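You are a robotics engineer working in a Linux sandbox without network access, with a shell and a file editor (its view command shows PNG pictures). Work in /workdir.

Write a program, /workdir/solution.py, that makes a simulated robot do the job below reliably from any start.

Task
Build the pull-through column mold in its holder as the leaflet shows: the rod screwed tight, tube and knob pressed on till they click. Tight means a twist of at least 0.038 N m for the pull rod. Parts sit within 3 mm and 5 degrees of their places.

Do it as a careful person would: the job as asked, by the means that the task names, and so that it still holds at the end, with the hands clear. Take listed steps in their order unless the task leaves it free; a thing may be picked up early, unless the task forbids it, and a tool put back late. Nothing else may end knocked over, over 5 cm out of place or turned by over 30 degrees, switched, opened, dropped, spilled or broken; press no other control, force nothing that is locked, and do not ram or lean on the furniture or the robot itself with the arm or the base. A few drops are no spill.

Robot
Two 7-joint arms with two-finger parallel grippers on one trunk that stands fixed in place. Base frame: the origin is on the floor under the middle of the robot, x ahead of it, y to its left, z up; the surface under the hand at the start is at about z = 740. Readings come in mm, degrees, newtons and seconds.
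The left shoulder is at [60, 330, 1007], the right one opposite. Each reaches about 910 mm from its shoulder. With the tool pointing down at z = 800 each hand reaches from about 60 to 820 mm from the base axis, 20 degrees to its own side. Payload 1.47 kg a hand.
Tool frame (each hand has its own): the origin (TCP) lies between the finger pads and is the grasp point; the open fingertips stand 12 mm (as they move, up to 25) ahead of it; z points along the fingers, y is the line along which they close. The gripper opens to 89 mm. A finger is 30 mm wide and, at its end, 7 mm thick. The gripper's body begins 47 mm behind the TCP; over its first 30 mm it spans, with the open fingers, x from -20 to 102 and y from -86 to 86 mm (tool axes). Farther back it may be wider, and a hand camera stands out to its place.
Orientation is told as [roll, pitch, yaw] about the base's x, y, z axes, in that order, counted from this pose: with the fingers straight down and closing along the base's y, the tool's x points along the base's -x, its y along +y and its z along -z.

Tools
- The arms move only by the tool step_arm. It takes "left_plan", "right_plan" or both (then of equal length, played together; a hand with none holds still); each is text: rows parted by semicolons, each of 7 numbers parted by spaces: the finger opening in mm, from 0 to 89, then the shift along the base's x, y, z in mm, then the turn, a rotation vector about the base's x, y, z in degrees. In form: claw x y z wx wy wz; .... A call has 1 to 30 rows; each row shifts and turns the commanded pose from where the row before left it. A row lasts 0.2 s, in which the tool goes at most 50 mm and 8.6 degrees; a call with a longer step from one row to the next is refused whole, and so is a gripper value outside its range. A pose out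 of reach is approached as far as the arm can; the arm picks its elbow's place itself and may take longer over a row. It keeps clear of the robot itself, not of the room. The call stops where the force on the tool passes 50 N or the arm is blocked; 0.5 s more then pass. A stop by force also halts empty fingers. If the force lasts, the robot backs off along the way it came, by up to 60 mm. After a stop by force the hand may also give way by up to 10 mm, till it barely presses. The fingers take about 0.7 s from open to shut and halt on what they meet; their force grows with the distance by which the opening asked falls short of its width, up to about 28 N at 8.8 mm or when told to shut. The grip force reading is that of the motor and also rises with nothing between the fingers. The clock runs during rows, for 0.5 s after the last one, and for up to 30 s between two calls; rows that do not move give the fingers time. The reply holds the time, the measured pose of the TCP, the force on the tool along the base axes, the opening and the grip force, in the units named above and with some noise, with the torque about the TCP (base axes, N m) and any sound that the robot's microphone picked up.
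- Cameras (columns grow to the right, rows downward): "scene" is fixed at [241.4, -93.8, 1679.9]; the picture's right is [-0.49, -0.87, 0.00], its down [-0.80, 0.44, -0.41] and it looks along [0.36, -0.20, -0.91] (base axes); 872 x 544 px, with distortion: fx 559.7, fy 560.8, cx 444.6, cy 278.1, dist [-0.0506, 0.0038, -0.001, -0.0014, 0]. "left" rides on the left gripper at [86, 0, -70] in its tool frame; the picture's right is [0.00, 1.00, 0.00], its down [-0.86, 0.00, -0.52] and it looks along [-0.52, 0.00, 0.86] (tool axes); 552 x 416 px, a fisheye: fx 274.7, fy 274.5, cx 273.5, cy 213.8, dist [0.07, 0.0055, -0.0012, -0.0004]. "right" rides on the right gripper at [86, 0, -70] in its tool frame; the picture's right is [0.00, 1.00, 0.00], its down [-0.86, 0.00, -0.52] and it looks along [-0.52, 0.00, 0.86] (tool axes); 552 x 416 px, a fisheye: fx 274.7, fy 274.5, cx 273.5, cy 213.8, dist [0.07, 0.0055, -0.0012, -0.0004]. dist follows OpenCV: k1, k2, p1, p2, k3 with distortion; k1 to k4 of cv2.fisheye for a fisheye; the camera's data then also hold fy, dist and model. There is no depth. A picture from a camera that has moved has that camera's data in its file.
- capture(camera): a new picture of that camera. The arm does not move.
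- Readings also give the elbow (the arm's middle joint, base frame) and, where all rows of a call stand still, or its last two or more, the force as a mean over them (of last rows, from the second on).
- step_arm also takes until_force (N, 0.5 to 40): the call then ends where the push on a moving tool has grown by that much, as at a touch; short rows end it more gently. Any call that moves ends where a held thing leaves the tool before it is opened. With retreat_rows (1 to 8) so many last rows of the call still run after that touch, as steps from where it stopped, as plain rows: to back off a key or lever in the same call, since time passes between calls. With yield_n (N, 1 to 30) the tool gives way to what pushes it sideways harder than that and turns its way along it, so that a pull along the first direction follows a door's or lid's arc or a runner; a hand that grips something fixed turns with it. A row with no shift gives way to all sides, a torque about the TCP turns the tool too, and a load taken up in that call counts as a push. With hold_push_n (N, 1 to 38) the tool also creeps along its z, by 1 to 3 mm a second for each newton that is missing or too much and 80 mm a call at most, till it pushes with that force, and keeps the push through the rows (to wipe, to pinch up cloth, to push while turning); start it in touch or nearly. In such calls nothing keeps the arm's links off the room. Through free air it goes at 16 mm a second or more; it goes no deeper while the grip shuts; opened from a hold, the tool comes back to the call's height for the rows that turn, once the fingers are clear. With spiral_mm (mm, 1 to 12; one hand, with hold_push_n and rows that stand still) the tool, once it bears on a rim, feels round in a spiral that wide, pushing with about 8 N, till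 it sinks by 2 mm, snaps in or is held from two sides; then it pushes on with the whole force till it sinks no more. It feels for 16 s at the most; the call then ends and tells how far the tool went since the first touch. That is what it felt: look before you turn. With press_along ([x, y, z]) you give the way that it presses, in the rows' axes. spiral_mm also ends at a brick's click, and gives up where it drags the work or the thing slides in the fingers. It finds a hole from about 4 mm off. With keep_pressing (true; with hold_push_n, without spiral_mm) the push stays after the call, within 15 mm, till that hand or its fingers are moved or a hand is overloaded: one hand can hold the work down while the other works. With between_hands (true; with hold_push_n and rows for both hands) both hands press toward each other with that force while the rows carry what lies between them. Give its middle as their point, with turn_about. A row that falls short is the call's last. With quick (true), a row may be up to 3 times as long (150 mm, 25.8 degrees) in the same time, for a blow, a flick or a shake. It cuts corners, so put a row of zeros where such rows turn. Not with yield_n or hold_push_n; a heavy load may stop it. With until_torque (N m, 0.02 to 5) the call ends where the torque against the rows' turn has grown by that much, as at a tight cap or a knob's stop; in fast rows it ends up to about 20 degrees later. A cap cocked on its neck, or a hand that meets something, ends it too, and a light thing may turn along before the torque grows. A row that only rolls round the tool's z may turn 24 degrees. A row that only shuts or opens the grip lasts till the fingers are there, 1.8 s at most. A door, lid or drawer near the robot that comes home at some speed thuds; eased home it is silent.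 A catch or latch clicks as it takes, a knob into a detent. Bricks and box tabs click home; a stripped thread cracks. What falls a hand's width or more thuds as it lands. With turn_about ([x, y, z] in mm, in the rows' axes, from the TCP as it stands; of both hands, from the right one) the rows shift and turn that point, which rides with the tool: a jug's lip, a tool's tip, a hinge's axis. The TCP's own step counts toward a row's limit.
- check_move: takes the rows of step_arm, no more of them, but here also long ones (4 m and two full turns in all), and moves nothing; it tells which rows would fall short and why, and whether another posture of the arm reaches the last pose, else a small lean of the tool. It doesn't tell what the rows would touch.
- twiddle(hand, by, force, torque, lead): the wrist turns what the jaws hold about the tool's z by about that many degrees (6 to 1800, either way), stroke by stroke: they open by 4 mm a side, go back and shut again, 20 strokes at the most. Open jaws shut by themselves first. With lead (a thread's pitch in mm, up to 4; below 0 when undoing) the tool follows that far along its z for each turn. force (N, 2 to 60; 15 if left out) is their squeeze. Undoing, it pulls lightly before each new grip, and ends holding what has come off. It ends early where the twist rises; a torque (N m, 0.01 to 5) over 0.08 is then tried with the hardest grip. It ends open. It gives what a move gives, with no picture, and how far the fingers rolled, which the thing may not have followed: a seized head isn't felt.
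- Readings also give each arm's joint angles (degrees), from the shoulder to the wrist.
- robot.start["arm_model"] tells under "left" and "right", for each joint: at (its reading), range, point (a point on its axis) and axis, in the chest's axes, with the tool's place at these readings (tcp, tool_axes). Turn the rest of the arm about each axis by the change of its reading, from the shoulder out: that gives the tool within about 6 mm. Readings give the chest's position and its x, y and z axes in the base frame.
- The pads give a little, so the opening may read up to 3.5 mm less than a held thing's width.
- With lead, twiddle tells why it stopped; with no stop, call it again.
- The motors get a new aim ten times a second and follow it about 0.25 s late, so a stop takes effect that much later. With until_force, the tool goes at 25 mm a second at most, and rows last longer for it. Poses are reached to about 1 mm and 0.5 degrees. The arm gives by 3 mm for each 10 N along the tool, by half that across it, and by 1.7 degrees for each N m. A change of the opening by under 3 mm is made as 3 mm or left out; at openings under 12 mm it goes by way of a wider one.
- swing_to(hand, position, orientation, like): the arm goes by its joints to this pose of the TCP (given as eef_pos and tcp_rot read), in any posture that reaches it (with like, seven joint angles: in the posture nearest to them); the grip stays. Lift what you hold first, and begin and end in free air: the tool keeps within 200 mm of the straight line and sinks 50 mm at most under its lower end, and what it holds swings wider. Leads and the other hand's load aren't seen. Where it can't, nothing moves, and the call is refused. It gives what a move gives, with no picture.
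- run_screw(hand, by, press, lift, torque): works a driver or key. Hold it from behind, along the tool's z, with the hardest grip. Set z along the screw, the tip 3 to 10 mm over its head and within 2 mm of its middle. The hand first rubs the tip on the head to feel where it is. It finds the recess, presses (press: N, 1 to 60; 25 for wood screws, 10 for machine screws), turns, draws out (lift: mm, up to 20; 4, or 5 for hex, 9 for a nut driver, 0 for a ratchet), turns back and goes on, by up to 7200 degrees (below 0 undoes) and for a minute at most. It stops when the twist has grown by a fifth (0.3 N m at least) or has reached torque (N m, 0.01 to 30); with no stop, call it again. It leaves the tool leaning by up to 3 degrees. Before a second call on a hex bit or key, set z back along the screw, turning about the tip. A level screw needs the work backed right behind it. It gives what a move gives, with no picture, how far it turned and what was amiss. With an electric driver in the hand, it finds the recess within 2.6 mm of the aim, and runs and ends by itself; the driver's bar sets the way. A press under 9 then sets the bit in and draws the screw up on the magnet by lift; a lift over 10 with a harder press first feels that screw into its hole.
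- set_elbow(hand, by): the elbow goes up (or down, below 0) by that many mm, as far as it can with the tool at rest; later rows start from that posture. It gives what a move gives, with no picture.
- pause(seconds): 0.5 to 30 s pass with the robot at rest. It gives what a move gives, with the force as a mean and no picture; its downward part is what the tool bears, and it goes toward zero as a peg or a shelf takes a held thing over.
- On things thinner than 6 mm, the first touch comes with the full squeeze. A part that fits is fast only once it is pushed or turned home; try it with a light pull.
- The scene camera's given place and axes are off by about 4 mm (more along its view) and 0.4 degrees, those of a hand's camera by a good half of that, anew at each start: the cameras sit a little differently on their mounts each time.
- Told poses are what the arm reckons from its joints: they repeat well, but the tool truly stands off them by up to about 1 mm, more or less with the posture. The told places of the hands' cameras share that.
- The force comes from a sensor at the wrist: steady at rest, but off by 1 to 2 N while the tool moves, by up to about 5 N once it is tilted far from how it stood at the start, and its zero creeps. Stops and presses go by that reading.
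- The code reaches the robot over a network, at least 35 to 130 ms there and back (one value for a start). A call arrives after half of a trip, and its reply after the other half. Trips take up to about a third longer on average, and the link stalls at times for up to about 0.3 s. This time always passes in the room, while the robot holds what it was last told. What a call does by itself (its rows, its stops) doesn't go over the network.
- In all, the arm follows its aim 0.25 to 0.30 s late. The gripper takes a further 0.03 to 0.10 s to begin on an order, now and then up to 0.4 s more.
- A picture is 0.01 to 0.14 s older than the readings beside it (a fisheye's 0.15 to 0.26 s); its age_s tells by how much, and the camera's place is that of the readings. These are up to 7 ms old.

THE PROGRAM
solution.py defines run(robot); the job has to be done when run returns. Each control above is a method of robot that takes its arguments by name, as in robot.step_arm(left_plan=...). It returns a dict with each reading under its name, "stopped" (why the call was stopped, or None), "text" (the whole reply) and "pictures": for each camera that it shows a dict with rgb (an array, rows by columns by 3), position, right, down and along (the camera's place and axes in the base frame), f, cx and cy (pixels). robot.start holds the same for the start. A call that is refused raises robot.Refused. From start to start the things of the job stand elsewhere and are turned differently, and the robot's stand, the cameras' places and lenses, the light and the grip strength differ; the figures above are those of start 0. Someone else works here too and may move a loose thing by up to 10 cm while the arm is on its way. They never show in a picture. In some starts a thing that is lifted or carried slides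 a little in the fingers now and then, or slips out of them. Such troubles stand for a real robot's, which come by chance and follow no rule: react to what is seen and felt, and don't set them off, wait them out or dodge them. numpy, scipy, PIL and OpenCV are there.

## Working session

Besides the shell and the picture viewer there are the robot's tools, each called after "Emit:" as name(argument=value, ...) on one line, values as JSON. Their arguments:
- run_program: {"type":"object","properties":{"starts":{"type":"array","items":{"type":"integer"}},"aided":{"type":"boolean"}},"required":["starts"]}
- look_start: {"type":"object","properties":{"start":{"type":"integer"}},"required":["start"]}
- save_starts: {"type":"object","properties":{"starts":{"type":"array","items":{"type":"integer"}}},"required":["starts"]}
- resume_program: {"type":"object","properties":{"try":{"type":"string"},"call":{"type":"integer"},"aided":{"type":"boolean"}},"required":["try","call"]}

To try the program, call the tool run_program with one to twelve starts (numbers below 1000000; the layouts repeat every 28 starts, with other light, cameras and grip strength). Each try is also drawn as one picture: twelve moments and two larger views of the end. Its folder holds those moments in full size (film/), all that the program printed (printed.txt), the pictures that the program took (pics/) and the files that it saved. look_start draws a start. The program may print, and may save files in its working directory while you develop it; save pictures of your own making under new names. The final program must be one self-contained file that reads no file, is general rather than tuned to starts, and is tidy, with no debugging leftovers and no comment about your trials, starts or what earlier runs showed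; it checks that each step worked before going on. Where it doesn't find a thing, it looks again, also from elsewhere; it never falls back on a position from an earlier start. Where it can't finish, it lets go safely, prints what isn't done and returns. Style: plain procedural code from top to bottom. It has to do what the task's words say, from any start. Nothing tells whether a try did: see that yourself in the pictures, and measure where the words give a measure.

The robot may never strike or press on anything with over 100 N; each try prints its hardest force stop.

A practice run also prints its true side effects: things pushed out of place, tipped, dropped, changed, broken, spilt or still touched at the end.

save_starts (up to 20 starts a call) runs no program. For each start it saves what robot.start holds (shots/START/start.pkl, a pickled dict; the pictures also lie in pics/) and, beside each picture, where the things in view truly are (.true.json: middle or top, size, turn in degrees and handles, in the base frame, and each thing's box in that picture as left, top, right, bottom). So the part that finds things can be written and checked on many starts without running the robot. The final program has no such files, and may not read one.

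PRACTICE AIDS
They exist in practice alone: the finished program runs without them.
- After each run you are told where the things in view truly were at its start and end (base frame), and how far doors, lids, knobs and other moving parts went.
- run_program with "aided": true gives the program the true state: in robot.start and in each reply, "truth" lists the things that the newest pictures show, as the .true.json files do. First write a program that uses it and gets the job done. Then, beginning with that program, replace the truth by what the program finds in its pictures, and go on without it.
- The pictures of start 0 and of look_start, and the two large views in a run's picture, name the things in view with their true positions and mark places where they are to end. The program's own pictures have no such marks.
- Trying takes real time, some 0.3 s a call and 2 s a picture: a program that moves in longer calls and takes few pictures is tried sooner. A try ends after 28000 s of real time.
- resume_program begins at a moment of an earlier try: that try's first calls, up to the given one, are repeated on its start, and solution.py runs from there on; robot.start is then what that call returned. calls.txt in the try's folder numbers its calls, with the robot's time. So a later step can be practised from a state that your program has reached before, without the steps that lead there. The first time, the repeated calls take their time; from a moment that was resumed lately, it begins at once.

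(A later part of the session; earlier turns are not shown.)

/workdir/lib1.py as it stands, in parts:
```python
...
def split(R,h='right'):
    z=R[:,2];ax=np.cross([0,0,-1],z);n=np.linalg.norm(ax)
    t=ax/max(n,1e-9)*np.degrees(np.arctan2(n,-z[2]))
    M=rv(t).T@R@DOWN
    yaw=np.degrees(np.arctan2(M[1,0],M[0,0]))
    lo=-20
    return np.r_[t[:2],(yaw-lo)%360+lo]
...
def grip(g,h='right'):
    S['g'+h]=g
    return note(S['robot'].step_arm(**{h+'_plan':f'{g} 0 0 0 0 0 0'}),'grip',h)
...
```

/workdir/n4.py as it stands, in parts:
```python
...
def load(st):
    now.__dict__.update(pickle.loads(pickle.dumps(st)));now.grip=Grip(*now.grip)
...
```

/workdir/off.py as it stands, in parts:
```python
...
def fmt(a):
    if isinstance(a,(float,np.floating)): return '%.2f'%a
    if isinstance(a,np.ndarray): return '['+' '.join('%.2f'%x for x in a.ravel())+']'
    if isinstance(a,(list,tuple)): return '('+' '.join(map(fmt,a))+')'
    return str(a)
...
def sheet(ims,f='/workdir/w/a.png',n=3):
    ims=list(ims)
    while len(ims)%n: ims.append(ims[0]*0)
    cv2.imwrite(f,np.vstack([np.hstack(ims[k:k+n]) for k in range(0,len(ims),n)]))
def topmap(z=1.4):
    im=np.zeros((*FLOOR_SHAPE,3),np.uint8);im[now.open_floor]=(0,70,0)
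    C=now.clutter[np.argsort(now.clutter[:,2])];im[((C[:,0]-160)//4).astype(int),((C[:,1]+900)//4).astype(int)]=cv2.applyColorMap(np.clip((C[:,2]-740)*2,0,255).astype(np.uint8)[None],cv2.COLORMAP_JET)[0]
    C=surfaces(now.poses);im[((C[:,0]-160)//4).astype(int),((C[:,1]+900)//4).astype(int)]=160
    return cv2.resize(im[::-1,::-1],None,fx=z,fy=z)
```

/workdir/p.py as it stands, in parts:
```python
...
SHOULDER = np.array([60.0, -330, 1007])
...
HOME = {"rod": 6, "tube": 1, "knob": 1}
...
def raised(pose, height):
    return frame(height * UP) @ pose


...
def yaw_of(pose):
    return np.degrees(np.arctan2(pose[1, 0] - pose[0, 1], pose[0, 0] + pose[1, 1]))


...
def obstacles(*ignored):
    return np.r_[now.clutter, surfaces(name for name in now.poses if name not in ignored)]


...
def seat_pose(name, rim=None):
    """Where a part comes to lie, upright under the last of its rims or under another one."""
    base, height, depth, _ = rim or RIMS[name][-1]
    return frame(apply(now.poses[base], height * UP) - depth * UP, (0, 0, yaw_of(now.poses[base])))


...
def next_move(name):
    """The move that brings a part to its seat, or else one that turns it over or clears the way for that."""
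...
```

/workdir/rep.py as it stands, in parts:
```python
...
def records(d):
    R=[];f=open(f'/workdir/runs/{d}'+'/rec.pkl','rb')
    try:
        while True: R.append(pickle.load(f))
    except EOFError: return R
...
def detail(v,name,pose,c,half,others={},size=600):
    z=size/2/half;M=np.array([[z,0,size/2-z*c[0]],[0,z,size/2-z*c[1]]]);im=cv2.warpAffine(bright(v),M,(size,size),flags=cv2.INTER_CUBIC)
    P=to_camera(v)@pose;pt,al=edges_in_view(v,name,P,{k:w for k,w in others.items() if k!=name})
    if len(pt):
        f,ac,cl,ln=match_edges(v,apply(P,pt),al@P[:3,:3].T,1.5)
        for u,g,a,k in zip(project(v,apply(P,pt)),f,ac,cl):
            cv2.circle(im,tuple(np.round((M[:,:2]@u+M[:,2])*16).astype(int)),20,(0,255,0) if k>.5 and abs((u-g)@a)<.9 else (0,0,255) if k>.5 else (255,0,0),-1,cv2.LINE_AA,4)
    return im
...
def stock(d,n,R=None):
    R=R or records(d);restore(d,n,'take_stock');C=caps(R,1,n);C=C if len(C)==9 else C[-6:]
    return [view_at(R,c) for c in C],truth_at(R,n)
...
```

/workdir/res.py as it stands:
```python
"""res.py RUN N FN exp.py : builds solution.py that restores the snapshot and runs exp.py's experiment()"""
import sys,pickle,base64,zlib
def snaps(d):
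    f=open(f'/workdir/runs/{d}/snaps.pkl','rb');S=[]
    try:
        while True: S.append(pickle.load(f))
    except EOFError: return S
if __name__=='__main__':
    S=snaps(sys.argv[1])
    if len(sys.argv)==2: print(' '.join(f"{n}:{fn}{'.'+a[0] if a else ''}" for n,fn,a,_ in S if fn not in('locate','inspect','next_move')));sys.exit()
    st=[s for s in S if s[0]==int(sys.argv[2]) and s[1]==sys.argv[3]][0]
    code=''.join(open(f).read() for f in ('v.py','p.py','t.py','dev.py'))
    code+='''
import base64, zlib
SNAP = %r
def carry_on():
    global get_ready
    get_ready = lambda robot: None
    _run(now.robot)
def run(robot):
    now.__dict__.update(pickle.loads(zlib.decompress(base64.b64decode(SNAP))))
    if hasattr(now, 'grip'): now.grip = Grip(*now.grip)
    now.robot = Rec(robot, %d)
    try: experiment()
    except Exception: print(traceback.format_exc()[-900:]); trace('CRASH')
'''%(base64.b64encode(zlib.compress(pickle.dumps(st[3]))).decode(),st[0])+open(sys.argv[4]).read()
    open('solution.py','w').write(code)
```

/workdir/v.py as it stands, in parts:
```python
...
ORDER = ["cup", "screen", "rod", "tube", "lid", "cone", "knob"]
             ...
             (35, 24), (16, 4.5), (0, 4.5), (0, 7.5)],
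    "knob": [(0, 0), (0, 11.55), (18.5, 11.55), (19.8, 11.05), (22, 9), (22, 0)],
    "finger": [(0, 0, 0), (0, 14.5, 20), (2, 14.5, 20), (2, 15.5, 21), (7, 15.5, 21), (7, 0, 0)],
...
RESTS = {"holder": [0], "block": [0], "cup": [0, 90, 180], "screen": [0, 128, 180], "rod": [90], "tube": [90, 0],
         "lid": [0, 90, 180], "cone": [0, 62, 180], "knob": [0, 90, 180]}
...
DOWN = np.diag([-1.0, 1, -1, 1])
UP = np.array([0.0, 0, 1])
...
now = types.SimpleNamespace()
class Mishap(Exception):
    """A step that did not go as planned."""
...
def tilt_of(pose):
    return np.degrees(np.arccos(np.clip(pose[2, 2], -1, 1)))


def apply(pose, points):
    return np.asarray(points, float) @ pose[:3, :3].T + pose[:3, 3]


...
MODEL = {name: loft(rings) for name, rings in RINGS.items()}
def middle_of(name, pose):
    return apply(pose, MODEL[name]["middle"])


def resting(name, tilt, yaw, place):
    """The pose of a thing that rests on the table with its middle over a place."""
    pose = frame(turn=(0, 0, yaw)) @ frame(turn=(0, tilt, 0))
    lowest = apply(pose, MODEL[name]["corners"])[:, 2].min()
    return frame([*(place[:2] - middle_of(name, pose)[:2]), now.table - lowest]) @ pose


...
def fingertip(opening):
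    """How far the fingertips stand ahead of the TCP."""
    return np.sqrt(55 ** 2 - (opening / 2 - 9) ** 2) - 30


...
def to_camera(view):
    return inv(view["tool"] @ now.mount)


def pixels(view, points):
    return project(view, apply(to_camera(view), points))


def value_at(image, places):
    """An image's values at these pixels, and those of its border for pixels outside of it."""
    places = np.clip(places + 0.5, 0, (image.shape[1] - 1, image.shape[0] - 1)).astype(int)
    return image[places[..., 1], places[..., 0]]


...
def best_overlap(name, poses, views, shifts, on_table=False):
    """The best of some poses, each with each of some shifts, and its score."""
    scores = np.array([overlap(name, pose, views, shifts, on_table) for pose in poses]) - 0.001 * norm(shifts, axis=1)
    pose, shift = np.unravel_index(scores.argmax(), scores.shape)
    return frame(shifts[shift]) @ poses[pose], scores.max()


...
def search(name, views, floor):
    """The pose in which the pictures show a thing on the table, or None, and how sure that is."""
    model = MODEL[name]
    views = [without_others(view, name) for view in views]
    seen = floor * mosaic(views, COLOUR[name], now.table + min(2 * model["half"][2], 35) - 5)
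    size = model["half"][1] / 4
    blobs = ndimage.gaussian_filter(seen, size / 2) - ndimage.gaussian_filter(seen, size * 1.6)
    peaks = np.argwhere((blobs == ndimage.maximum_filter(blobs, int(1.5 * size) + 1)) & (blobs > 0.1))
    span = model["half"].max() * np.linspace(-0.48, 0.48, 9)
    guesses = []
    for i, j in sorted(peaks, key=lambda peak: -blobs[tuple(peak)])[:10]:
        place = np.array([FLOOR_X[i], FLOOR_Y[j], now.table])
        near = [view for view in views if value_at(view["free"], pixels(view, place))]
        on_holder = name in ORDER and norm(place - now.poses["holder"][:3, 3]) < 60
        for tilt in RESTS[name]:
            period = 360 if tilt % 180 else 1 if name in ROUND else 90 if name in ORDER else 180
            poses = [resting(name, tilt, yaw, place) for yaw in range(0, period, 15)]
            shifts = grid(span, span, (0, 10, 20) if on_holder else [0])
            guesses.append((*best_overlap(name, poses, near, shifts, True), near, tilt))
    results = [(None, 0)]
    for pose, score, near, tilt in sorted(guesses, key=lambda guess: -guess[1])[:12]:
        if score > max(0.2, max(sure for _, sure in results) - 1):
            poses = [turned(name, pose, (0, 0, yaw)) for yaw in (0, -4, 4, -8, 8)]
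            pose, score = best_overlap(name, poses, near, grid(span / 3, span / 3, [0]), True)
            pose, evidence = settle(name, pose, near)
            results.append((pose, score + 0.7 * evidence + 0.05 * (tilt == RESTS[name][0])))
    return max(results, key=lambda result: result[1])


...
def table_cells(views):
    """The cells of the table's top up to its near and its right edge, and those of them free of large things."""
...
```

View /workdir/w/a.png

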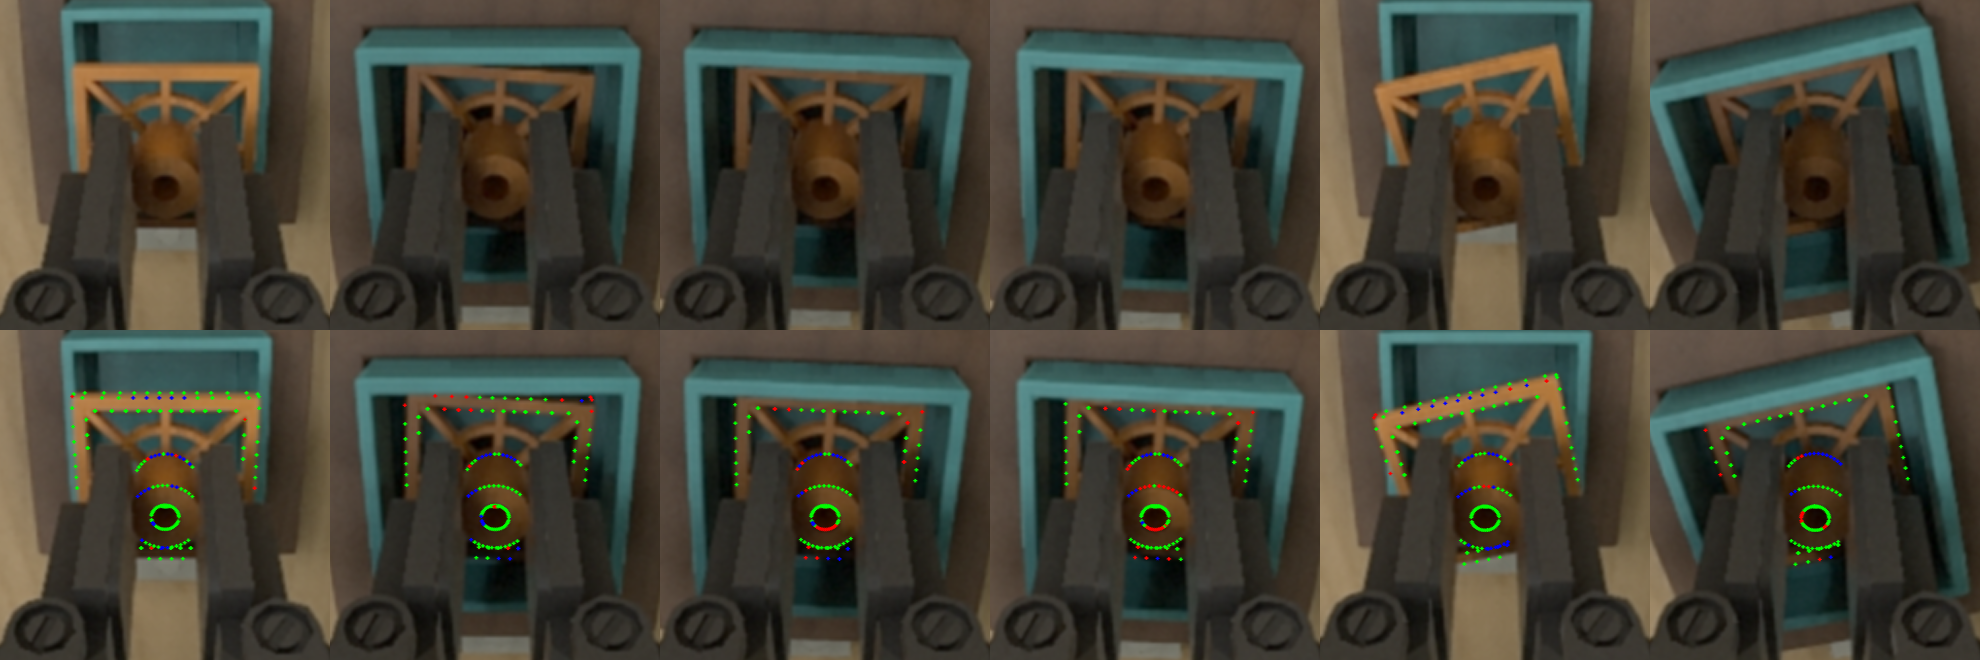

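```bash
cd /workdir && cat q8.py; grep -n "stock knob" runs/02[4-9]*/log.txt runs/030*/log.txt | awk '{t=$(NF-1); if (t+0>5) print}' | cut -c1-150; cat > r4.py <<'EOF'
import pickle,glob,numpy as np
for s in range(28):
    p=pickle.load(open(f'shots/{s}/start.pkl','rb'))
    print(s,p['left_eef_pos'],p['left_tcp_rot'],p['right_eef_pos'],p['right_tcp_rot'],np.round(p['right_joint angles']).astype(int),p['chest position'])
EOF
python r4.py
```

```text
from rep import *
SHOW={'plan'}
S=pickle.load(open('w/stocks.pkl','rb'))
import off
for d,n,st in S[int(sys.argv[1])::2]:
    if n>35 or d.startswith('026'): continue
    now.__dict__.update(st)
    now.__dict__.pop('grip',None)
    out=[]
    for name in ORDER:
        if name not in now.poses: out.append(name+'?');break
        try:
            t0=time.time()
            for k in range(4):
                plan,seat=next_move(name)
                if seat: break
                now.poses[plan.name]=plan.goal;out.append(f'(park {plan.name})')
            tip=apply(plan.hold,fingertip(plan.grip.held)*UP)
            out.append(f'{name}:{tip[2]:.0f}/{tilt_of(plan.hold@DOWN):.0f}/{plan.opening-plan.grip.width:.0f},{plan.release-plan.grip.width:.0f}')
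        except Mishap as e: out.append(f'<<{e}>>')
        now.poses[name]=raised(seat_pose(name),-HOME.get(name,0));now.built.append(name)
    print(d,*out,flush=True)
runs/026_start5/log.txt:289:433 stock knob (1.39 1.39 0.55) ([411.92 -268.01 751.75] 92.96 -12.37)
runs/026_start5/log.txt:309:469 stock knob (1.33 1.03 0.58) ([512.08 -115.46 751.80] 90.00 1.18)
runs/026_start6/log.txt:404:644 stock knob (0.69 0.75 0.54) ([611.72 27.32 756.58] 168.64 1.28)
runs/026_start6/log.txt:444:716 stock knob (0.61 0.67 0.55) ([612.16 27.80 756.98] 166.76 21.94)
runs/026_start7/log.txt:285:440 stock knob (0.58 0.62 0.49) ([676.17 -22.48 758.03] 82.48 -90.43)
runs/026_start7/log.txt:295:458 stock knob (0.84 0.76 0.47) ([669.67 -15.69 751.46] 180.00 92.56)
runs/026_start7/log.txt:305:476 stock knob (0.71 0.42 0.39) ([544.56 -27.33 752.01] 90.00 -140.61)
runs/026_start7/log.txt:325:512 stock knob (0.53 0.45 0.47) ([669.38 -18.26 752.01] 90.00 -3.99)
runs/030_start36/log.txt:212:343 stock knob (1.55 1.29 0.54) ([721.71 -265.22 751.77] 90.00 -42.94)
runs/030_start36/log.txt:367:611 stock knob (1.55 1.49 0.48) ([527.62 -156.46 751.77] 90.00 175.54)
runs/030_start39/log.txt:222:354 stock knob (1.68 1.51 0.55) ([664.78 -358.16 752.01] 90.00 42.48)
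runs/030_start39/log.txt:244:390 stock knob (1.21 1.30 0.54) ([510.53 -115.89 750.99] 95.11 -3.27)
0 [462.5, -3.8, 1052.6] [0.0, 0.0, 0.0] [403.3, -498.6, 1081.2] [-0.1, -0.1, 0.1] [-67 -23  33 117  12  83 142] [-0.1, 0.2, 1006.9]
1 [542.0, -1.3, 994.0] [0.0, 0.0, 0.0] [316.8, -488.9, 1085.3] [0.0, 0.0, 0.0] [-54 -36  15 128   9  87 138] [-0.0, 0.0, 1006.9]
2 [456.2, -78.7, 1010.7] [0.1, 0.0, 0.0] [414.2, -489.2, 1042.4] [0.0, 0.0, 0.0] [-67 -23  36 122  14  77 144] [-0.0, 0.0, 1006.8]
3 [462.6, -11.2, 993.4] [0.0, 0.0, 0.0] [389.1, -535.3, 1011.6] [0.0, 0.0, 0.0] [-56 -19  22 127   7  70 142] [0.0, 0.1, 1007.1]
4 [500.0, -21.1, 991.2] [0.0, -0.1, 0.0] [358.1, -496.4, 1091.3] [0.0, 0.0, 0.0] [-62 -30  24 121  12  86 138] [-0.0, 0.2, 1007.1]
5 [462.9, -12.8, 1041.7] [0.0, 0.0, 0.0] [382.1, -479.9, 1016.3] [0.1, 0.0, 0.0] [-68 -30  35 131  18  75 139] [0.1, -0.1, 1006.9]
6 [387.2, -58.5, 1064.3] [0.0, 0.0, 0.0] [401.9, -498.7, 1087.5] [0.0, 0.0, 0.0] [-68 -23  33 116  12  84 142] [0.2, -0.0, 1007.0]
7 [387.8, -46.4, 1052.4] [0.1, 0.0, -0.1] [358.4, -531.4, 1086.9] [0.0, -0.1, 0.1] [-55 -24  16 120   7  84 139] [0.0, 0.0, 1006.9]
8 [462.8, -1.5, 1086.8] [0.0, 0.0, 0.0] [380.8, -439.2, 1091.9] [0.0, 0.0, 0.0] [-62 -33  31 121  16  88 144] [0.1, 0.0, 1007.2]
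9 [447.0, 433.2, 1058.1] [0.0, 0.0, 0.0] [422.8, -481.7, 1058.8] [0.0, 0.0, 0.0] [-66 -22  36 119  13  79 146] [-0.0, -0.1, 1006.9]
10 [387.4, -58.7, 1055.8] [-0.1, 0.0, 0.2] [440.1, -489.0, 999.4] [0.0, -0.1, 0.1] [-70 -17  43 124  13  69 147] [0.2, -0.0, 1006.9]
11 [462.9, 5.2, 1025.4] [0.0, 0.0, 0.0] [352.7, -474.0, 986.1] [0.0, 0.0, 0.0] [-62 -34  30 140  18  71 137] [-0.0, 0.1, 1007.0]
12 [462.0, 23.7, 1073.1] [0.0, 0.0, 0.0] [477.3, -439.9, 1006.2] [-0.1, 0.0, 0.0] [-62 -12  43 120   9  69 158] [-0.1, -0.1, 1007.0]
13 [385.1, -71.9, 1065.5] [0.0, 0.0, 0.1] [426.7, -486.2, 1075.4] [0.1, 0.0, 0.1] [-73 -22  41 115  14  82 144] [0.0, -0.2, 1007.1]
14 [462.9, -3.9, 1079.0] [0.0, 0.0, 0.1] [369.8, -385.4, 1078.0] [0.0, 0.0, 0.0] [-58 -41  33 127  21  89 147] [-0.1, -0.0, 1007.2]
15 [459.8, -51.2, 1011.4] [0.0, 0.0, 0.0] [335.7, -493.6, 1068.2] [0.0, 0.0, 0.0] [-58 -34  20 128  11  84 138] [0.1, -0.1, 1007.1]
16 [462.2, 9.9, 1034.2] [0.0, 0.0, 0.0] [446.9, -463.0, 1074.9] [0.1, -0.2, 0.0] [-69 -20  42 113  13  82 149] [0.1, 0.0, 1006.8]
17 [463.0, 5.2, 1048.8] [0.0, 0.0, 0.1] [431.6, -474.1, 1025.7] [0.0, 0.0, 0.0] [-79 -25  49 122  20  76 142] [-0.2, 0.0, 1006.9]
18 [462.5, -8.1, 1011.6] [0.0, 0.0, 0.0] [439.8, -466.1, 996.1] [0.0, 0.0, 0.0] [-74 -21  48 126  17  70 146] [0.0, -0.1, 1007.1]
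19 [390.2, -34.0, 1058.7] [0.0, 0.0, 0.1] [470.3, -472.0, 984.5] [0.1, 0.1, 0.0] [-62 -10  40 122   7  66 155] [-0.0, 0.1, 1007.1]
20 [391.1, -24.4, 1091.5] [0.0, 0.0, 0.1] [437.7, -468.2, 1036.3] [-0.1, 0.0, 0.0] [-81 -26  51 120  20  78 142] [-0.0, 0.0, 1006.9]
21 [462.9, 0.7, 1061.3] [0.0, 0.0, 0.0] [419.1, -484.9, 1035.5] [0.0, 0.0, 0.0] [-67 -22  37 123  14  76 145] [0.1, 0.1, 1006.8]
22 [387.9, -54.1, 1072.7] [0.0, 0.0, 0.0] [380.3, -404.5, 1084.2] [0.1, -0.1, -0.1] [-61 -37  33 124  19  88 146] [0.0, -0.1, 1007.0]
23 [462.9, -21.5, 1074.6] [-0.1, -0.1, 0.1] [368.4, -533.0, 1091.8] [0.0, 0.0, 0.1] [-56 -22  18 117   7  84 140] [-0.2, 0.1, 1007.0]
24 [462.1, -9.3, 1024.5] [0.0, 0.0, -0.1] [426.6, -460.5, 1019.2] [0.1, 0.0, -0.2] [-72 -25  44 125  18  74 145] [-0.1, -0.1, 1007.0]
25 [462.7, 1.8, 991.8] [0.0, 0.0, 0.0] [482.5, -433.4, 993.3] [0.0, 0.0, 0.1] [-60 -10  43 121   8  67 160] [-0.1, -0.2, 1007.2]
26 [386.1, -65.4, 1076.6] [0.0, 0.0, 0.0] [376.6, -535.4, 1049.0] [0.0, 0.0, 0.0] [-58 -21  21 123   8  77 140] [-0.1, -0.0, 1007.0]
27 [496.4, -30.6, 1021.6] [0.0, 0.0, 0.0] [303.0, -452.9, 1030.7] [0.0, 0.0, 0.1] [-55 -45  20 141  14  82 138] [0.2, 0.1, 1007.0]
```

```bash
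cd /workdir && cp v.py w/v_c7.py && cp p.py w/p_c7.py && cp t.py w/t_c7.py && python - <<'EOF'
s=open('v.py').read()
s=s.replace('''    "knob": [(0, 0), (0, 11.55),''','''    "knob": [(9, 0), (9, 2.8), (0, 2.8), (0, 11.55),''')
s=s.replace('''            guesses.append((*best_overlap(name, poses, near, shifts, True), near, tilt))
''','''            sectors = 8 if name == "knob" and tilt == 90 else 1  # its outline hardly tells which way it lies
            for some in np.split(np.array(poses), sectors):
                guesses.append((*best_overlap(name, some, near, shifts, True), near, tilt))
''')
s=s.replace('''key=lambda guess: -guess[1])[:12]:
        if score > max(0.2,''','''key=lambda guess: -guess[1])[:30 if name == "knob" else 12]:
        if score > max(0.2,''')
open('v.py','w').write(s)
EOF
cat > r5.py <<'EOF'
from rep import *
import off
cases=[('026_start5',433),('026_start5',469),('030_start36',343),('030_start36',380),('030_start36',611),('030_start39',354),('030_start39',390),('030_start39',300),('030_start38',274),('030_start34',300)]
_settle=settle
L=[]
def settle2(name,pose,views):
    r=_settle(name,pose,views);L.append((r[1],tilt_of(r[0]),np.degrees(np.arctan2(r[0][1,2],r[0][0,2])),middle_of(name,r[0])));return r
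off.settle=settle2
ims=[]
for d,n in cases:
    R=records(d);V,T=stock(d,n,R);now.poses.pop('knob',None)
    table,floor=table_cells(V);L.clear();t0=time.time()
    pose,sure=search('knob',V,floor)
    print(d,n,'%.2f %.1fs'%(sure,time.time()-t0),fmt(middle_of('knob',pose)),fmt([(e,round(t),round(y)) for e,t,y,m in sorted(L,key=lambda l:-l[0])[:7]]),flush=True)
    Vs=sorted([v for v in V if value_at(v['free'],pixels(v,middle_of('knob',pose)))],key=lambda v:norm((to_camera(v)@pose)[:3,3]))[:3]
    ims.append(np.vstack([detail(v,'knob',pose,pixels(v,middle_of('knob',pose)),22,{},190) for v in (Vs*3)[:3]]))
sheet(ims,n=10)
EOF
python r5.py
```

```text
026_start5 433 1.53 6.4s [412.03 -268.04 751.80] ((1.02 90 -7) (1.02 90 -8) (0.78 90 171) (0.77 90 169) (0.63 0 114) (0.52 180 99) (0.41 90 -102))
026_start5 469 1.36 6.2s [512.08 -115.46 751.80] ((1.02 90 1) (1.02 90 0) (0.90 90 179) (0.88 90 -179) (0.67 0 -134) (0.60 180 -154) (0.56 90 -91))
030_start36 343 1.57 4.9s [721.67 -265.17 751.77] ((0.99 90 -43) (0.97 90 -43) (0.76 90 138) (0.73 90 137) (0.48 0 135) (0.40 90 42) (0.39 90 48))
030_start36 380 1.49 7.4s [527.28 -156.67 751.77] ((1.03 90 -180) (1.02 90 179) (0.78 90 1) (0.74 0 0) (0.74 90 2) (0.51 90 -91) (0.48 180 -20))
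030_start36 611 1.56 3.2s [527.62 -156.46 751.77] ((1.04 90 176) (1.04 90 175) (0.84 90 -4) (0.82 90 -6) (0.52 0 99) (0.47 180 -15) (0.46 90 -91))
030_start39 354 1.70 3.9s [664.80 -358.16 752.01] ((1.13 90 42) (1.13 90 42) (0.75 90 -137) (0.75 90 -136) (0.49 0 176) (0.33 180 -166) (0.32 90 -50))
030_start39 390 1.39 7.0s [511.18 -116.00 752.01] ((1.01 90 0) (1.01 90 1) (0.93 90 179) (0.91 90 -179) (0.69 0 -121) (0.66 180 -151) (0.61 90 -91))
030_start39 300 1.66 3.3s [733.12 -443.67 751.46] ((0.98 0 -41) (0.47 180 -138) (0.38 90 -56) (0.33 90 -42) (0.32 90 84) (0.31 90 13) (0.28 90 98))
030_start38 274 1.66 3.6s [334.28 -479.87 751.67] ((1.04 0 24) (0.43 180 95) (0.43 90 166) (0.42 90 -8) (0.37 90 155) (0.36 90 78) (0.33 90 -16))
030_start34 300 1.62 2.6s [473.79 -211.20 751.19] ((1.22 0 -137) (0.66 180 -174) (0.52 90 132) (0.51 90 111) (0.38 90 -48) (0.38 90 -50) (0.33 90 23))
```

View /workdir/w/a.png

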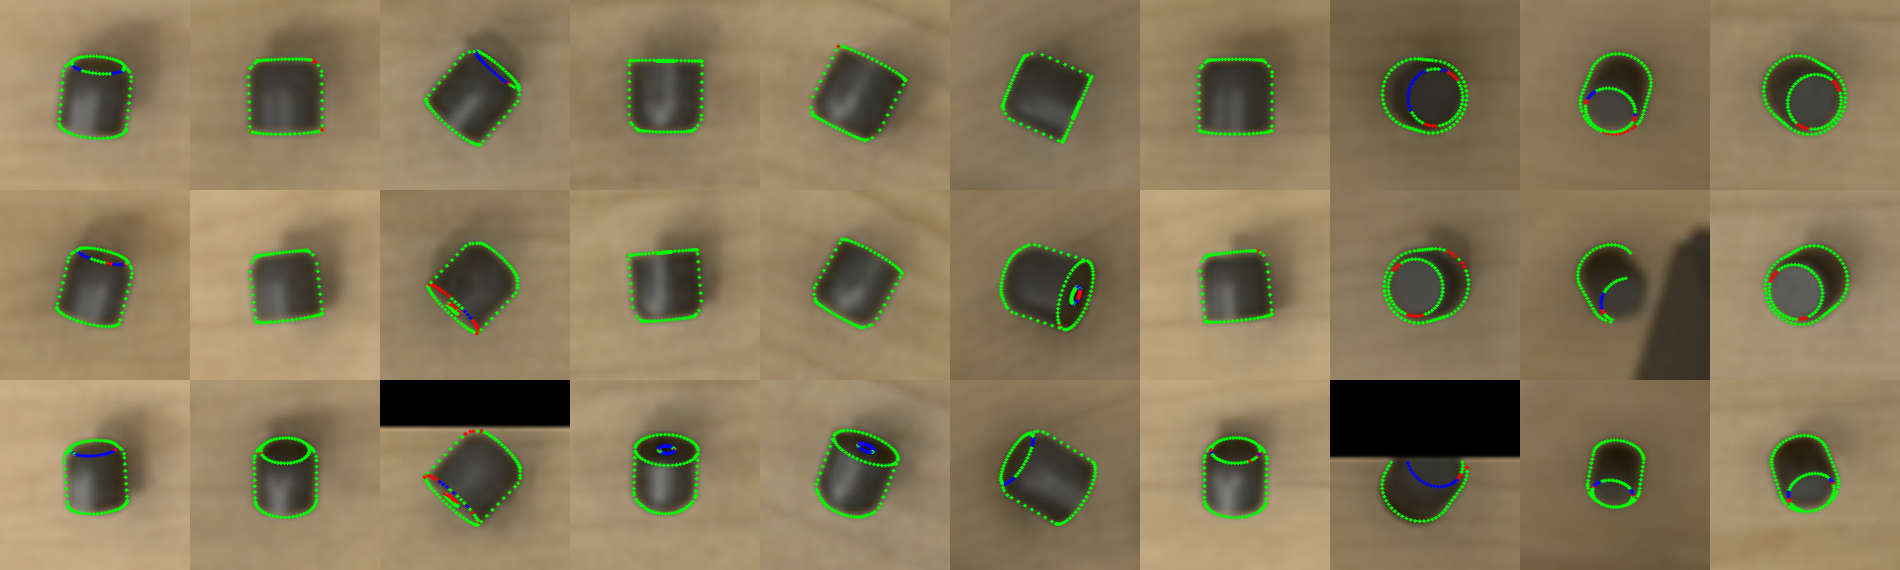

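```bash
cd /workdir && sed -i 's/"knob": \[(9, 0), (9, 2.8), (0, 2.8), (0, 11.55),/"knob": [(0, 0), (0, 11.55),/' v.py && sed -i 's/if share < 0.45:\n        raise Mishap(f"the {name} is no/X/' t.py && python r5.py | cut -c1-150; ls -la w/stocks.pkl; grep -l stocks.pkl *.py
```

```text
026_start5 433 1.52 5.4s [412.02 -268.07 751.80] ((1.03 90 -8) (1.03 90 -9) (0.82 90 171) (0.81 90 170) (0.63 0 113) (0.53 180 102) (0.40 90 -100))
026_start5 469 1.33 5.3s [512.08 -115.46 751.80] ((1.02 90 1) (0.89 90 178) (0.84 90 -178) (0.66 0 -136) (0.62 180 -156) (0.55 90 90) (0.54 90 90))
030_start36 343 1.55 4.6s [721.71 -265.22 751.77] ((0.97 90 -43) (0.97 90 -43) (0.75 90 137) (0.74 90 138) (0.48 0 138) (0.38 90 44) (0.37 90 48))
030_start36 380 1.46 6.0s [527.31 -156.68 751.77] ((1.00 90 -179) (0.99 90 180) (0.77 90 1) (0.76 90 1) (0.74 0 -3) (0.46 180 -57) (0.45 90 94))
030_start36 611 1.55 2.6s [527.62 -156.46 751.77] ((1.06 90 175) (1.06 90 176) (0.83 90 -4) (0.83 90 -8) (0.54 0 110) (0.48 90 -92) (0.47 90 -93))
030_start39 354 1.68 4.2s [664.78 -358.16 752.01] ((1.10 90 42) (1.10 90 42) (0.75 90 -137) (0.73 90 -134) (0.45 0 172) (0.39 180 -141) (0.35 90 -49))
030_start39 390 1.34 5.8s [511.17 -116.00 752.01] ((1.01 90 0) (1.01 90 1) (0.89 90 179) (0.88 90 -178) (0.69 0 -119) (0.63 90 89) (0.62 90 90))
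030_start39 300 1.66 2.8s [733.13 -443.67 751.46] ((0.99 0 -63) (0.57 180 -137) (0.37 90 -93) (0.35 90 -57) (0.34 90 -62) (0.33 90 96) (0.31 90 128))
030_start38 274 1.67 2.9s [334.26 -479.91 751.67] ((1.03 0 25) (0.53 170 3) (0.40 90 173) (0.40 90 -8) (0.37 90 160) (0.35 90 -109) (0.34 90 79))
030_start34 300 1.62 1.3s [473.80 -211.20 751.19] ((1.23 0 -136) (0.74 180 167))
-rw-r--r-- 1 agent agent 63395344 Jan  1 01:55 w/stocks.pkl
q7.py
q8.py
q9.py
```

```bash
cd /workdir && python - <<'EOF'
s=open('t.py').read()
s=s.replace('''    if share < 0.45:
        raise Mishap(f"the {name} is no longer''','''    if share < 0.35:
        raise Mishap(f"the {name} is no longer''')
open('t.py','w').write(s)
EOF
cat > r6.py <<'EOF'
from rep import *
S=pickle.load(open('w/stocks.pkl','rb'))
seen={};ims=[]
for d,n,st in S:
    s=int(d.split('start')[1])
    if n>35: continue
    seen[s%28]=st
for d in glob.glob('runs/0[23]*'):
    s=int(d.split('start')[1])
    if s%28 in seen or not os.path.exists(d+'/snaps.pkl'): continue
    b=[x for x in snaps(d.split('/')[1]) if x[1]=='bring']
    if b and b[0][0]<40: seen[s%28]=b[0][3]
print(sorted(seen))
pickle.dump(seen,open('w/layouts.pkl','wb'))
P={}
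for s,st in sorted(seen.items()):
    now.__dict__.update(st)
    ims.append(topmap(1.0))
    for k,p in now.poses.items(): P.setdefault(k,[]).append(middle_of(k,p)[:2])
for k,p in P.items():
    p=np.array(p);r=norm(p-SHOULDER[:2],axis=1);h=norm(p-np.array(P['holder']),axis=1) if len(p)==len(P['holder']) else r*0
    print(k,len(p),p.min(0),p.max(0),'r',r.min().round(),r.max().round(),'h',h.min().round(),h.max().round())
sheet(ims,n=6)
EOF
python r6.py
```

```text
[0, 1, 2, 3, 4, 5, 6, 7, 8, 9, 10, 11, 12, 13, 14, 15, 16, 17, 18, 19, 20, 21, 22, 23, 24, 25, 26, 27]
holder 28 [ 587.08 -379.75] [ 688.56 -279.26] r 527.0 630.0 h 0.0 0.0
screen 28 [ 370.79 -484.54] [774.2  -26.73] r 314.0 731.0 h 102.0 267.0
lid 28 [ 382.12 -569.62] [795.44 -89.55] r 343.0 740.0 h 83.0 290.0
knob 28 [ 365.53 -590.14] [773.19 -91.58] r 351.0 719.0 h 81.0 312.0
tube 28 [ 353.32 -404.69] [796.77 -51.18] r 334.0 754.0 h 103.0 284.0
block 28 [ 524.12 -562.8 ] [ 802.05 -350.4 ] r 479.0 749.0 h 109.0 208.0
cone 28 [ 404.51 -652.63] [ 759.11 -143.98] r 346.0 724.0 h 19.0 299.0
rod 28 [ 528.93 -534.95] [ 784.08 -321.99] r 473.0 728.0 h 99.0 185.0
cup 28 [ 336.59 -442.58] [820.49 -46.46] r 284.0 764.0 h 120.0 259.0
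```

View /workdir/w/a.png

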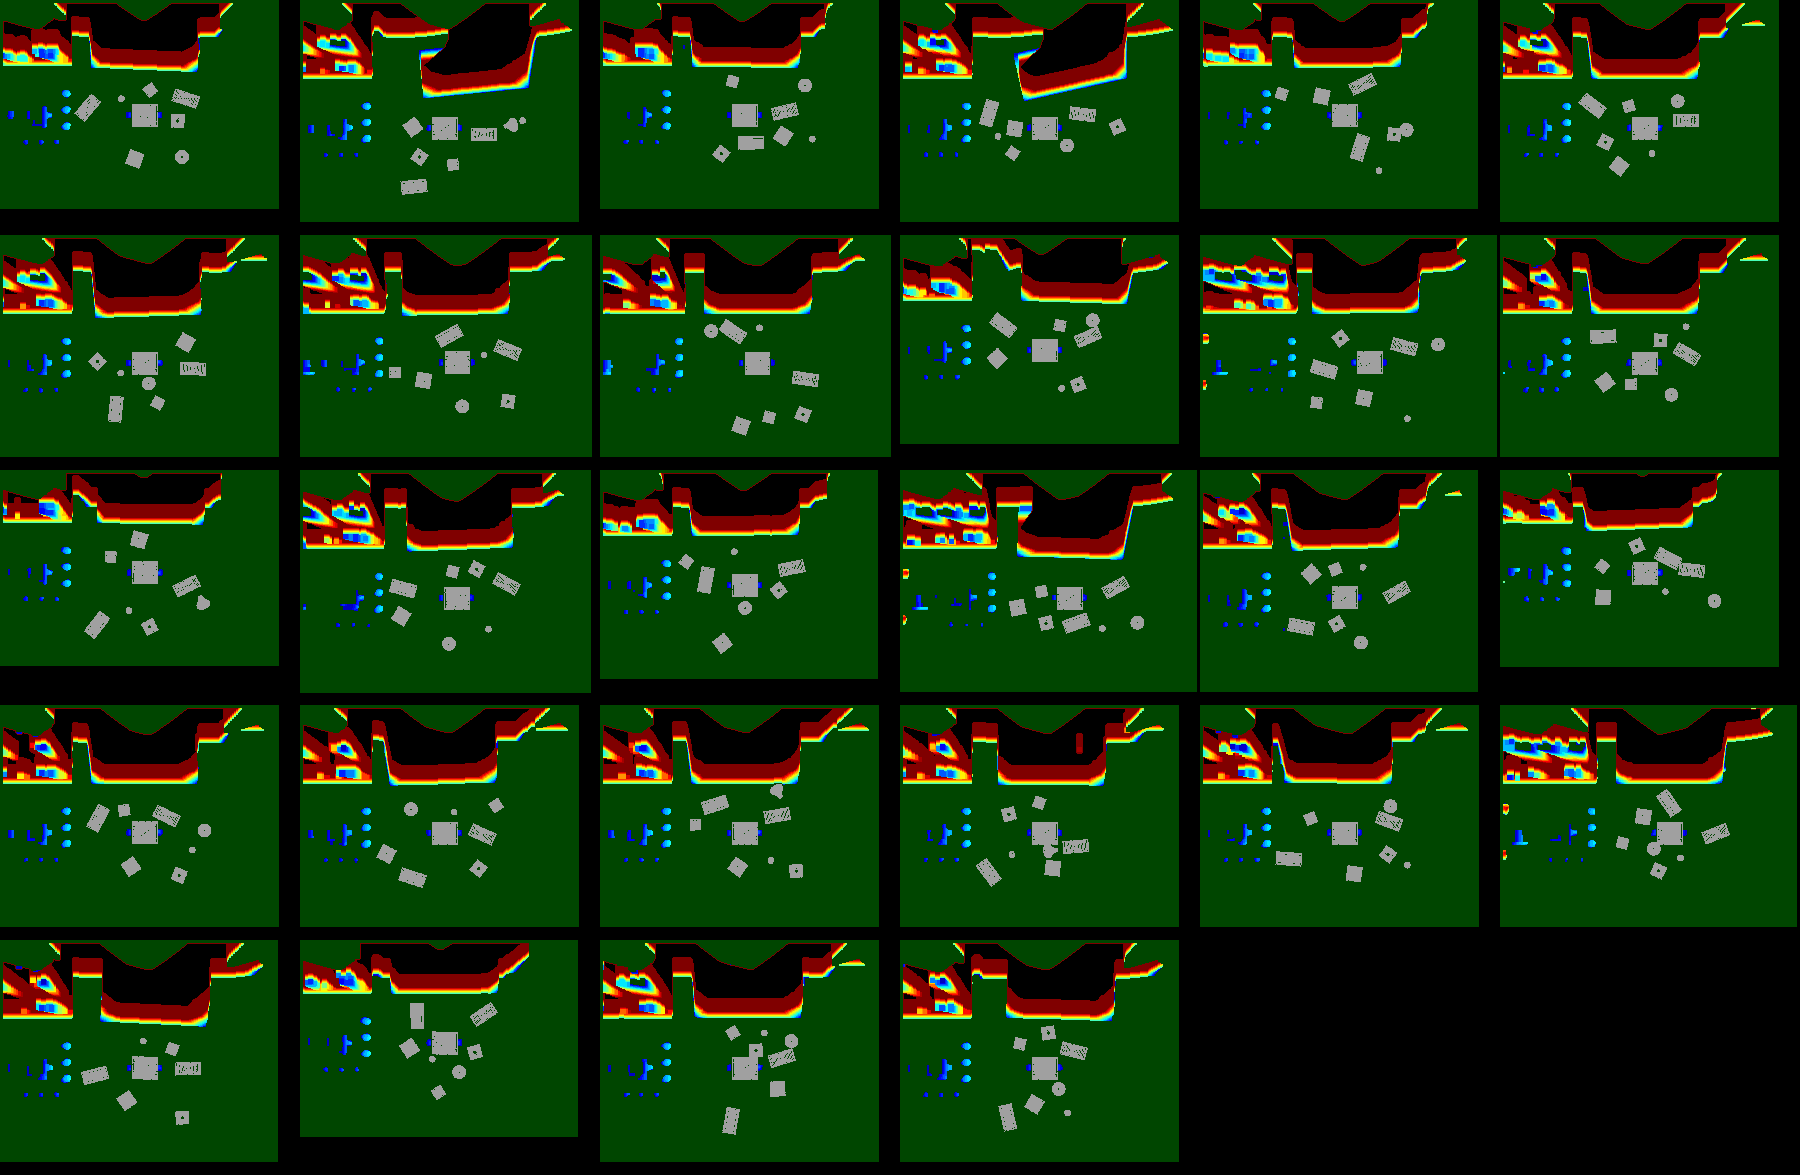

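```bash
cd /workdir && cat > r7.py <<'EOF'
from rep import *
Ls=pickle.load(open('w/layouts.pkl','rb'))
def make(seed):
    rng=np.random.default_rng(seed);st=pickle.loads(pickle.dumps(Ls[seed%28]));st.pop('grip',None);now.__dict__.update(st)
    old=now.poses;H=old['holder'];now.poses={'holder':H};now.built=[];now.load=None
    rodrel=inv(old['block'])@old['rod']
    def free(name,pose,gap):
        P=apply(pose,MODEL[name]['surface']);O=obstacles(name,*(['rod'] if name=='block' else []))
        O=O[O[:,2]<P[:,2].max()+5]
        m=middle_of(name,pose)
        return KDTree(O[:,:2]).query(P[:,:2])[0].min()>gap and now.open_floor[int((m[0]-160)/4),int((m[1]+900)/4)] and norm(m[:2]-SHOULDER[:2])<790
    for name in ['block','tube','cup','lid','cone','screen','knob']:
        while True:
            d=rng.uniform((-250,-300),(150,260))
            if norm(d)>300 or (name=='block' and (norm(d)>210 or d[1]>-50)): continue
            pose=resting(name,RESTS[name][0],rng.uniform(0,360),H[:2,3]+d)
            if free(name,pose,20): break
        now.poses[name]=pose
        if name=='block': now.poses['rod']=pose@rodrel
    moved=rng.choice(['block','tube','cup','lid','cone','screen','knob'])
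    for _ in range(200):
        a=rng.uniform(0,6.28);d=rng.uniform(50,100)*np.array([np.cos(a),np.sin(a)])
        pose=resting(moved,62 if moved=='cone' and rng.random()<.5 else RESTS[moved][0],rng.uniform(0,360),middle_of(moved,now.poses[moved])[:2]+d)
        if free(moved,pose,2):
            now.poses[moved]=pose
            if moved=='block': now.poses['rod']=pose@rodrel
            break
    return moved
def play():
    out=[]
    for name in ORDER:
        try:
            for k in range(5):
                plan,seat=next_move(name)
                if seat: break
                now.poses[plan.name]=plan.goal;out.append(f'(park {plan.name})')
            else: out.append('<<loop>>')
            tip=apply(plan.hold,fingertip(plan.grip.held)*UP)
            p=tilt_of(plan.hold@DOWN)
            if p>50 and name!='tube' or abs(plan.hold[0,3])>25 and name!='tube': out.append(f'{name}:{tip[2]:.0f}/{p:.0f}')
        except Mishap as e: out.append(f'<<{e}>> {fmt(middle_of(name,now.poses[name]))}')
        now.poses[name]=raised(seat_pose(name),-HOME.get(name,0));now.built.append(name)
    return out
if __name__=='__main__':
    for seed in range(int(sys.argv[1]),int(sys.argv[2])):
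        moved=make(seed);t0=time.time();out=play()
        print(seed,moved,'%.0fs'%(time.time()-t0),*out,flush=True)
EOF
export OMP_NUM_THREADS=1 OPENBLAS_NUM_THREADS=1; (timeout 560 python r7.py 0 150 > w/s1.txt &  timeout 560 python r7.py 150 300 > w/s2.txt; wait); cat w/s1.txt w/s2.txt | wc -l; cat w/s1.txt w/s2.txt | awk 'NF>3' | head -80
```

```text
300
4 block 1s (park tube)
11 knob 2s (park tube)
14 knob 24s (park tube) <<no grip reaches the knob>> [818.20 -190.06 751.68]
17 screen 1s (park tube)
25 screen 1s (park tube)
26 lid 1s (park tube)
35 cone 1s (park tube)
38 lid 1s (park tube)
45 tube 1s (park tube)
47 lid 2s (park tube)
55 cone 2s (park tube)
58 cone 1s (park tube)
63 cup 19s <<no grip reaches the lid>> [731.28 -395.08 748.46]
68 lid 2s (park tube)
92 cone 7s (park cone)
94 cup 1s (park tube)
95 screen 2s (park screen)
107 cone 1s (park tube)
116 screen 1s (park tube)
129 cone 6s (park knob) (park knob) <<no grip reaches the tube>> [794.82 -146.29 765.29]
139 lid 19s <<no grip reaches the lid>> [744.03 -357.25 747.43]
144 tube 1s (park tube)
147 screen 1s (park tube)
149 knob 1s (park tube)
161 cup 2s (park tube)
169 cone 1s (park tube)
199 block 2s (park tube)
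208 lid 3s (park tube)
216 knob 2s (park tube)
217 block 6s (park cup) (park tube)
222 lid 19s <<no grip reaches the lid>> [750.34 -341.33 748.12]
241 tube 1s (park tube)
243 screen 1s (park tube)
248 cone 4s (park cup)
262 block 1s (park tube)
264 cone 3s (park cone)
272 lid 1s (park tube)
274 cone 4s (park cup) (park tube)
276 tube 1s (park tube)
281 cup 1s (park tube)
293 cup 2s (park tube)
297 cone 1s cone:32/60
```

```bash
cd /workdir && cat > r8.py <<'EOF'
from r7 import *
ims=[]
for seed,name in ((14,'knob'),(63,'lid'),(139,'lid'),(222,'lid'),(129,'tube')):
    make(seed)
    for k in ORDER[:ORDER.index(name)]:
        now.poses[k]=raised(seat_pose(k),-HOME.get(k,0));now.built.append(k)
    im=topmap(3)[:500,250:850];ims.append(im)
    print(seed,name,middle_of(name,now.poses[name]),yaw_of(now.poses[name]),now.poses['holder'][:3,3])
sheet(ims,n=3)
EOF
python r8.py
```

```text
14 knob [ 818.2  -190.06  751.68] -88.33225636337102 [ 638.26 -280.1   740.68]
63 lid [ 731.28 -395.08  748.46] 175.19514828589513 [ 588.2  -330.11  740.46]
139 lid [ 744.03 -357.25  747.43] -24.874261343902564 [ 587.86 -279.4   739.43]
222 lid [ 750.34 -341.33  748.12] -77.6084617718557 [ 587.79 -280.49  740.12]
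129 tube [ 794.82 -146.29  765.29] -74.67315971000056 [ 687.8  -280.96  740.29]
```

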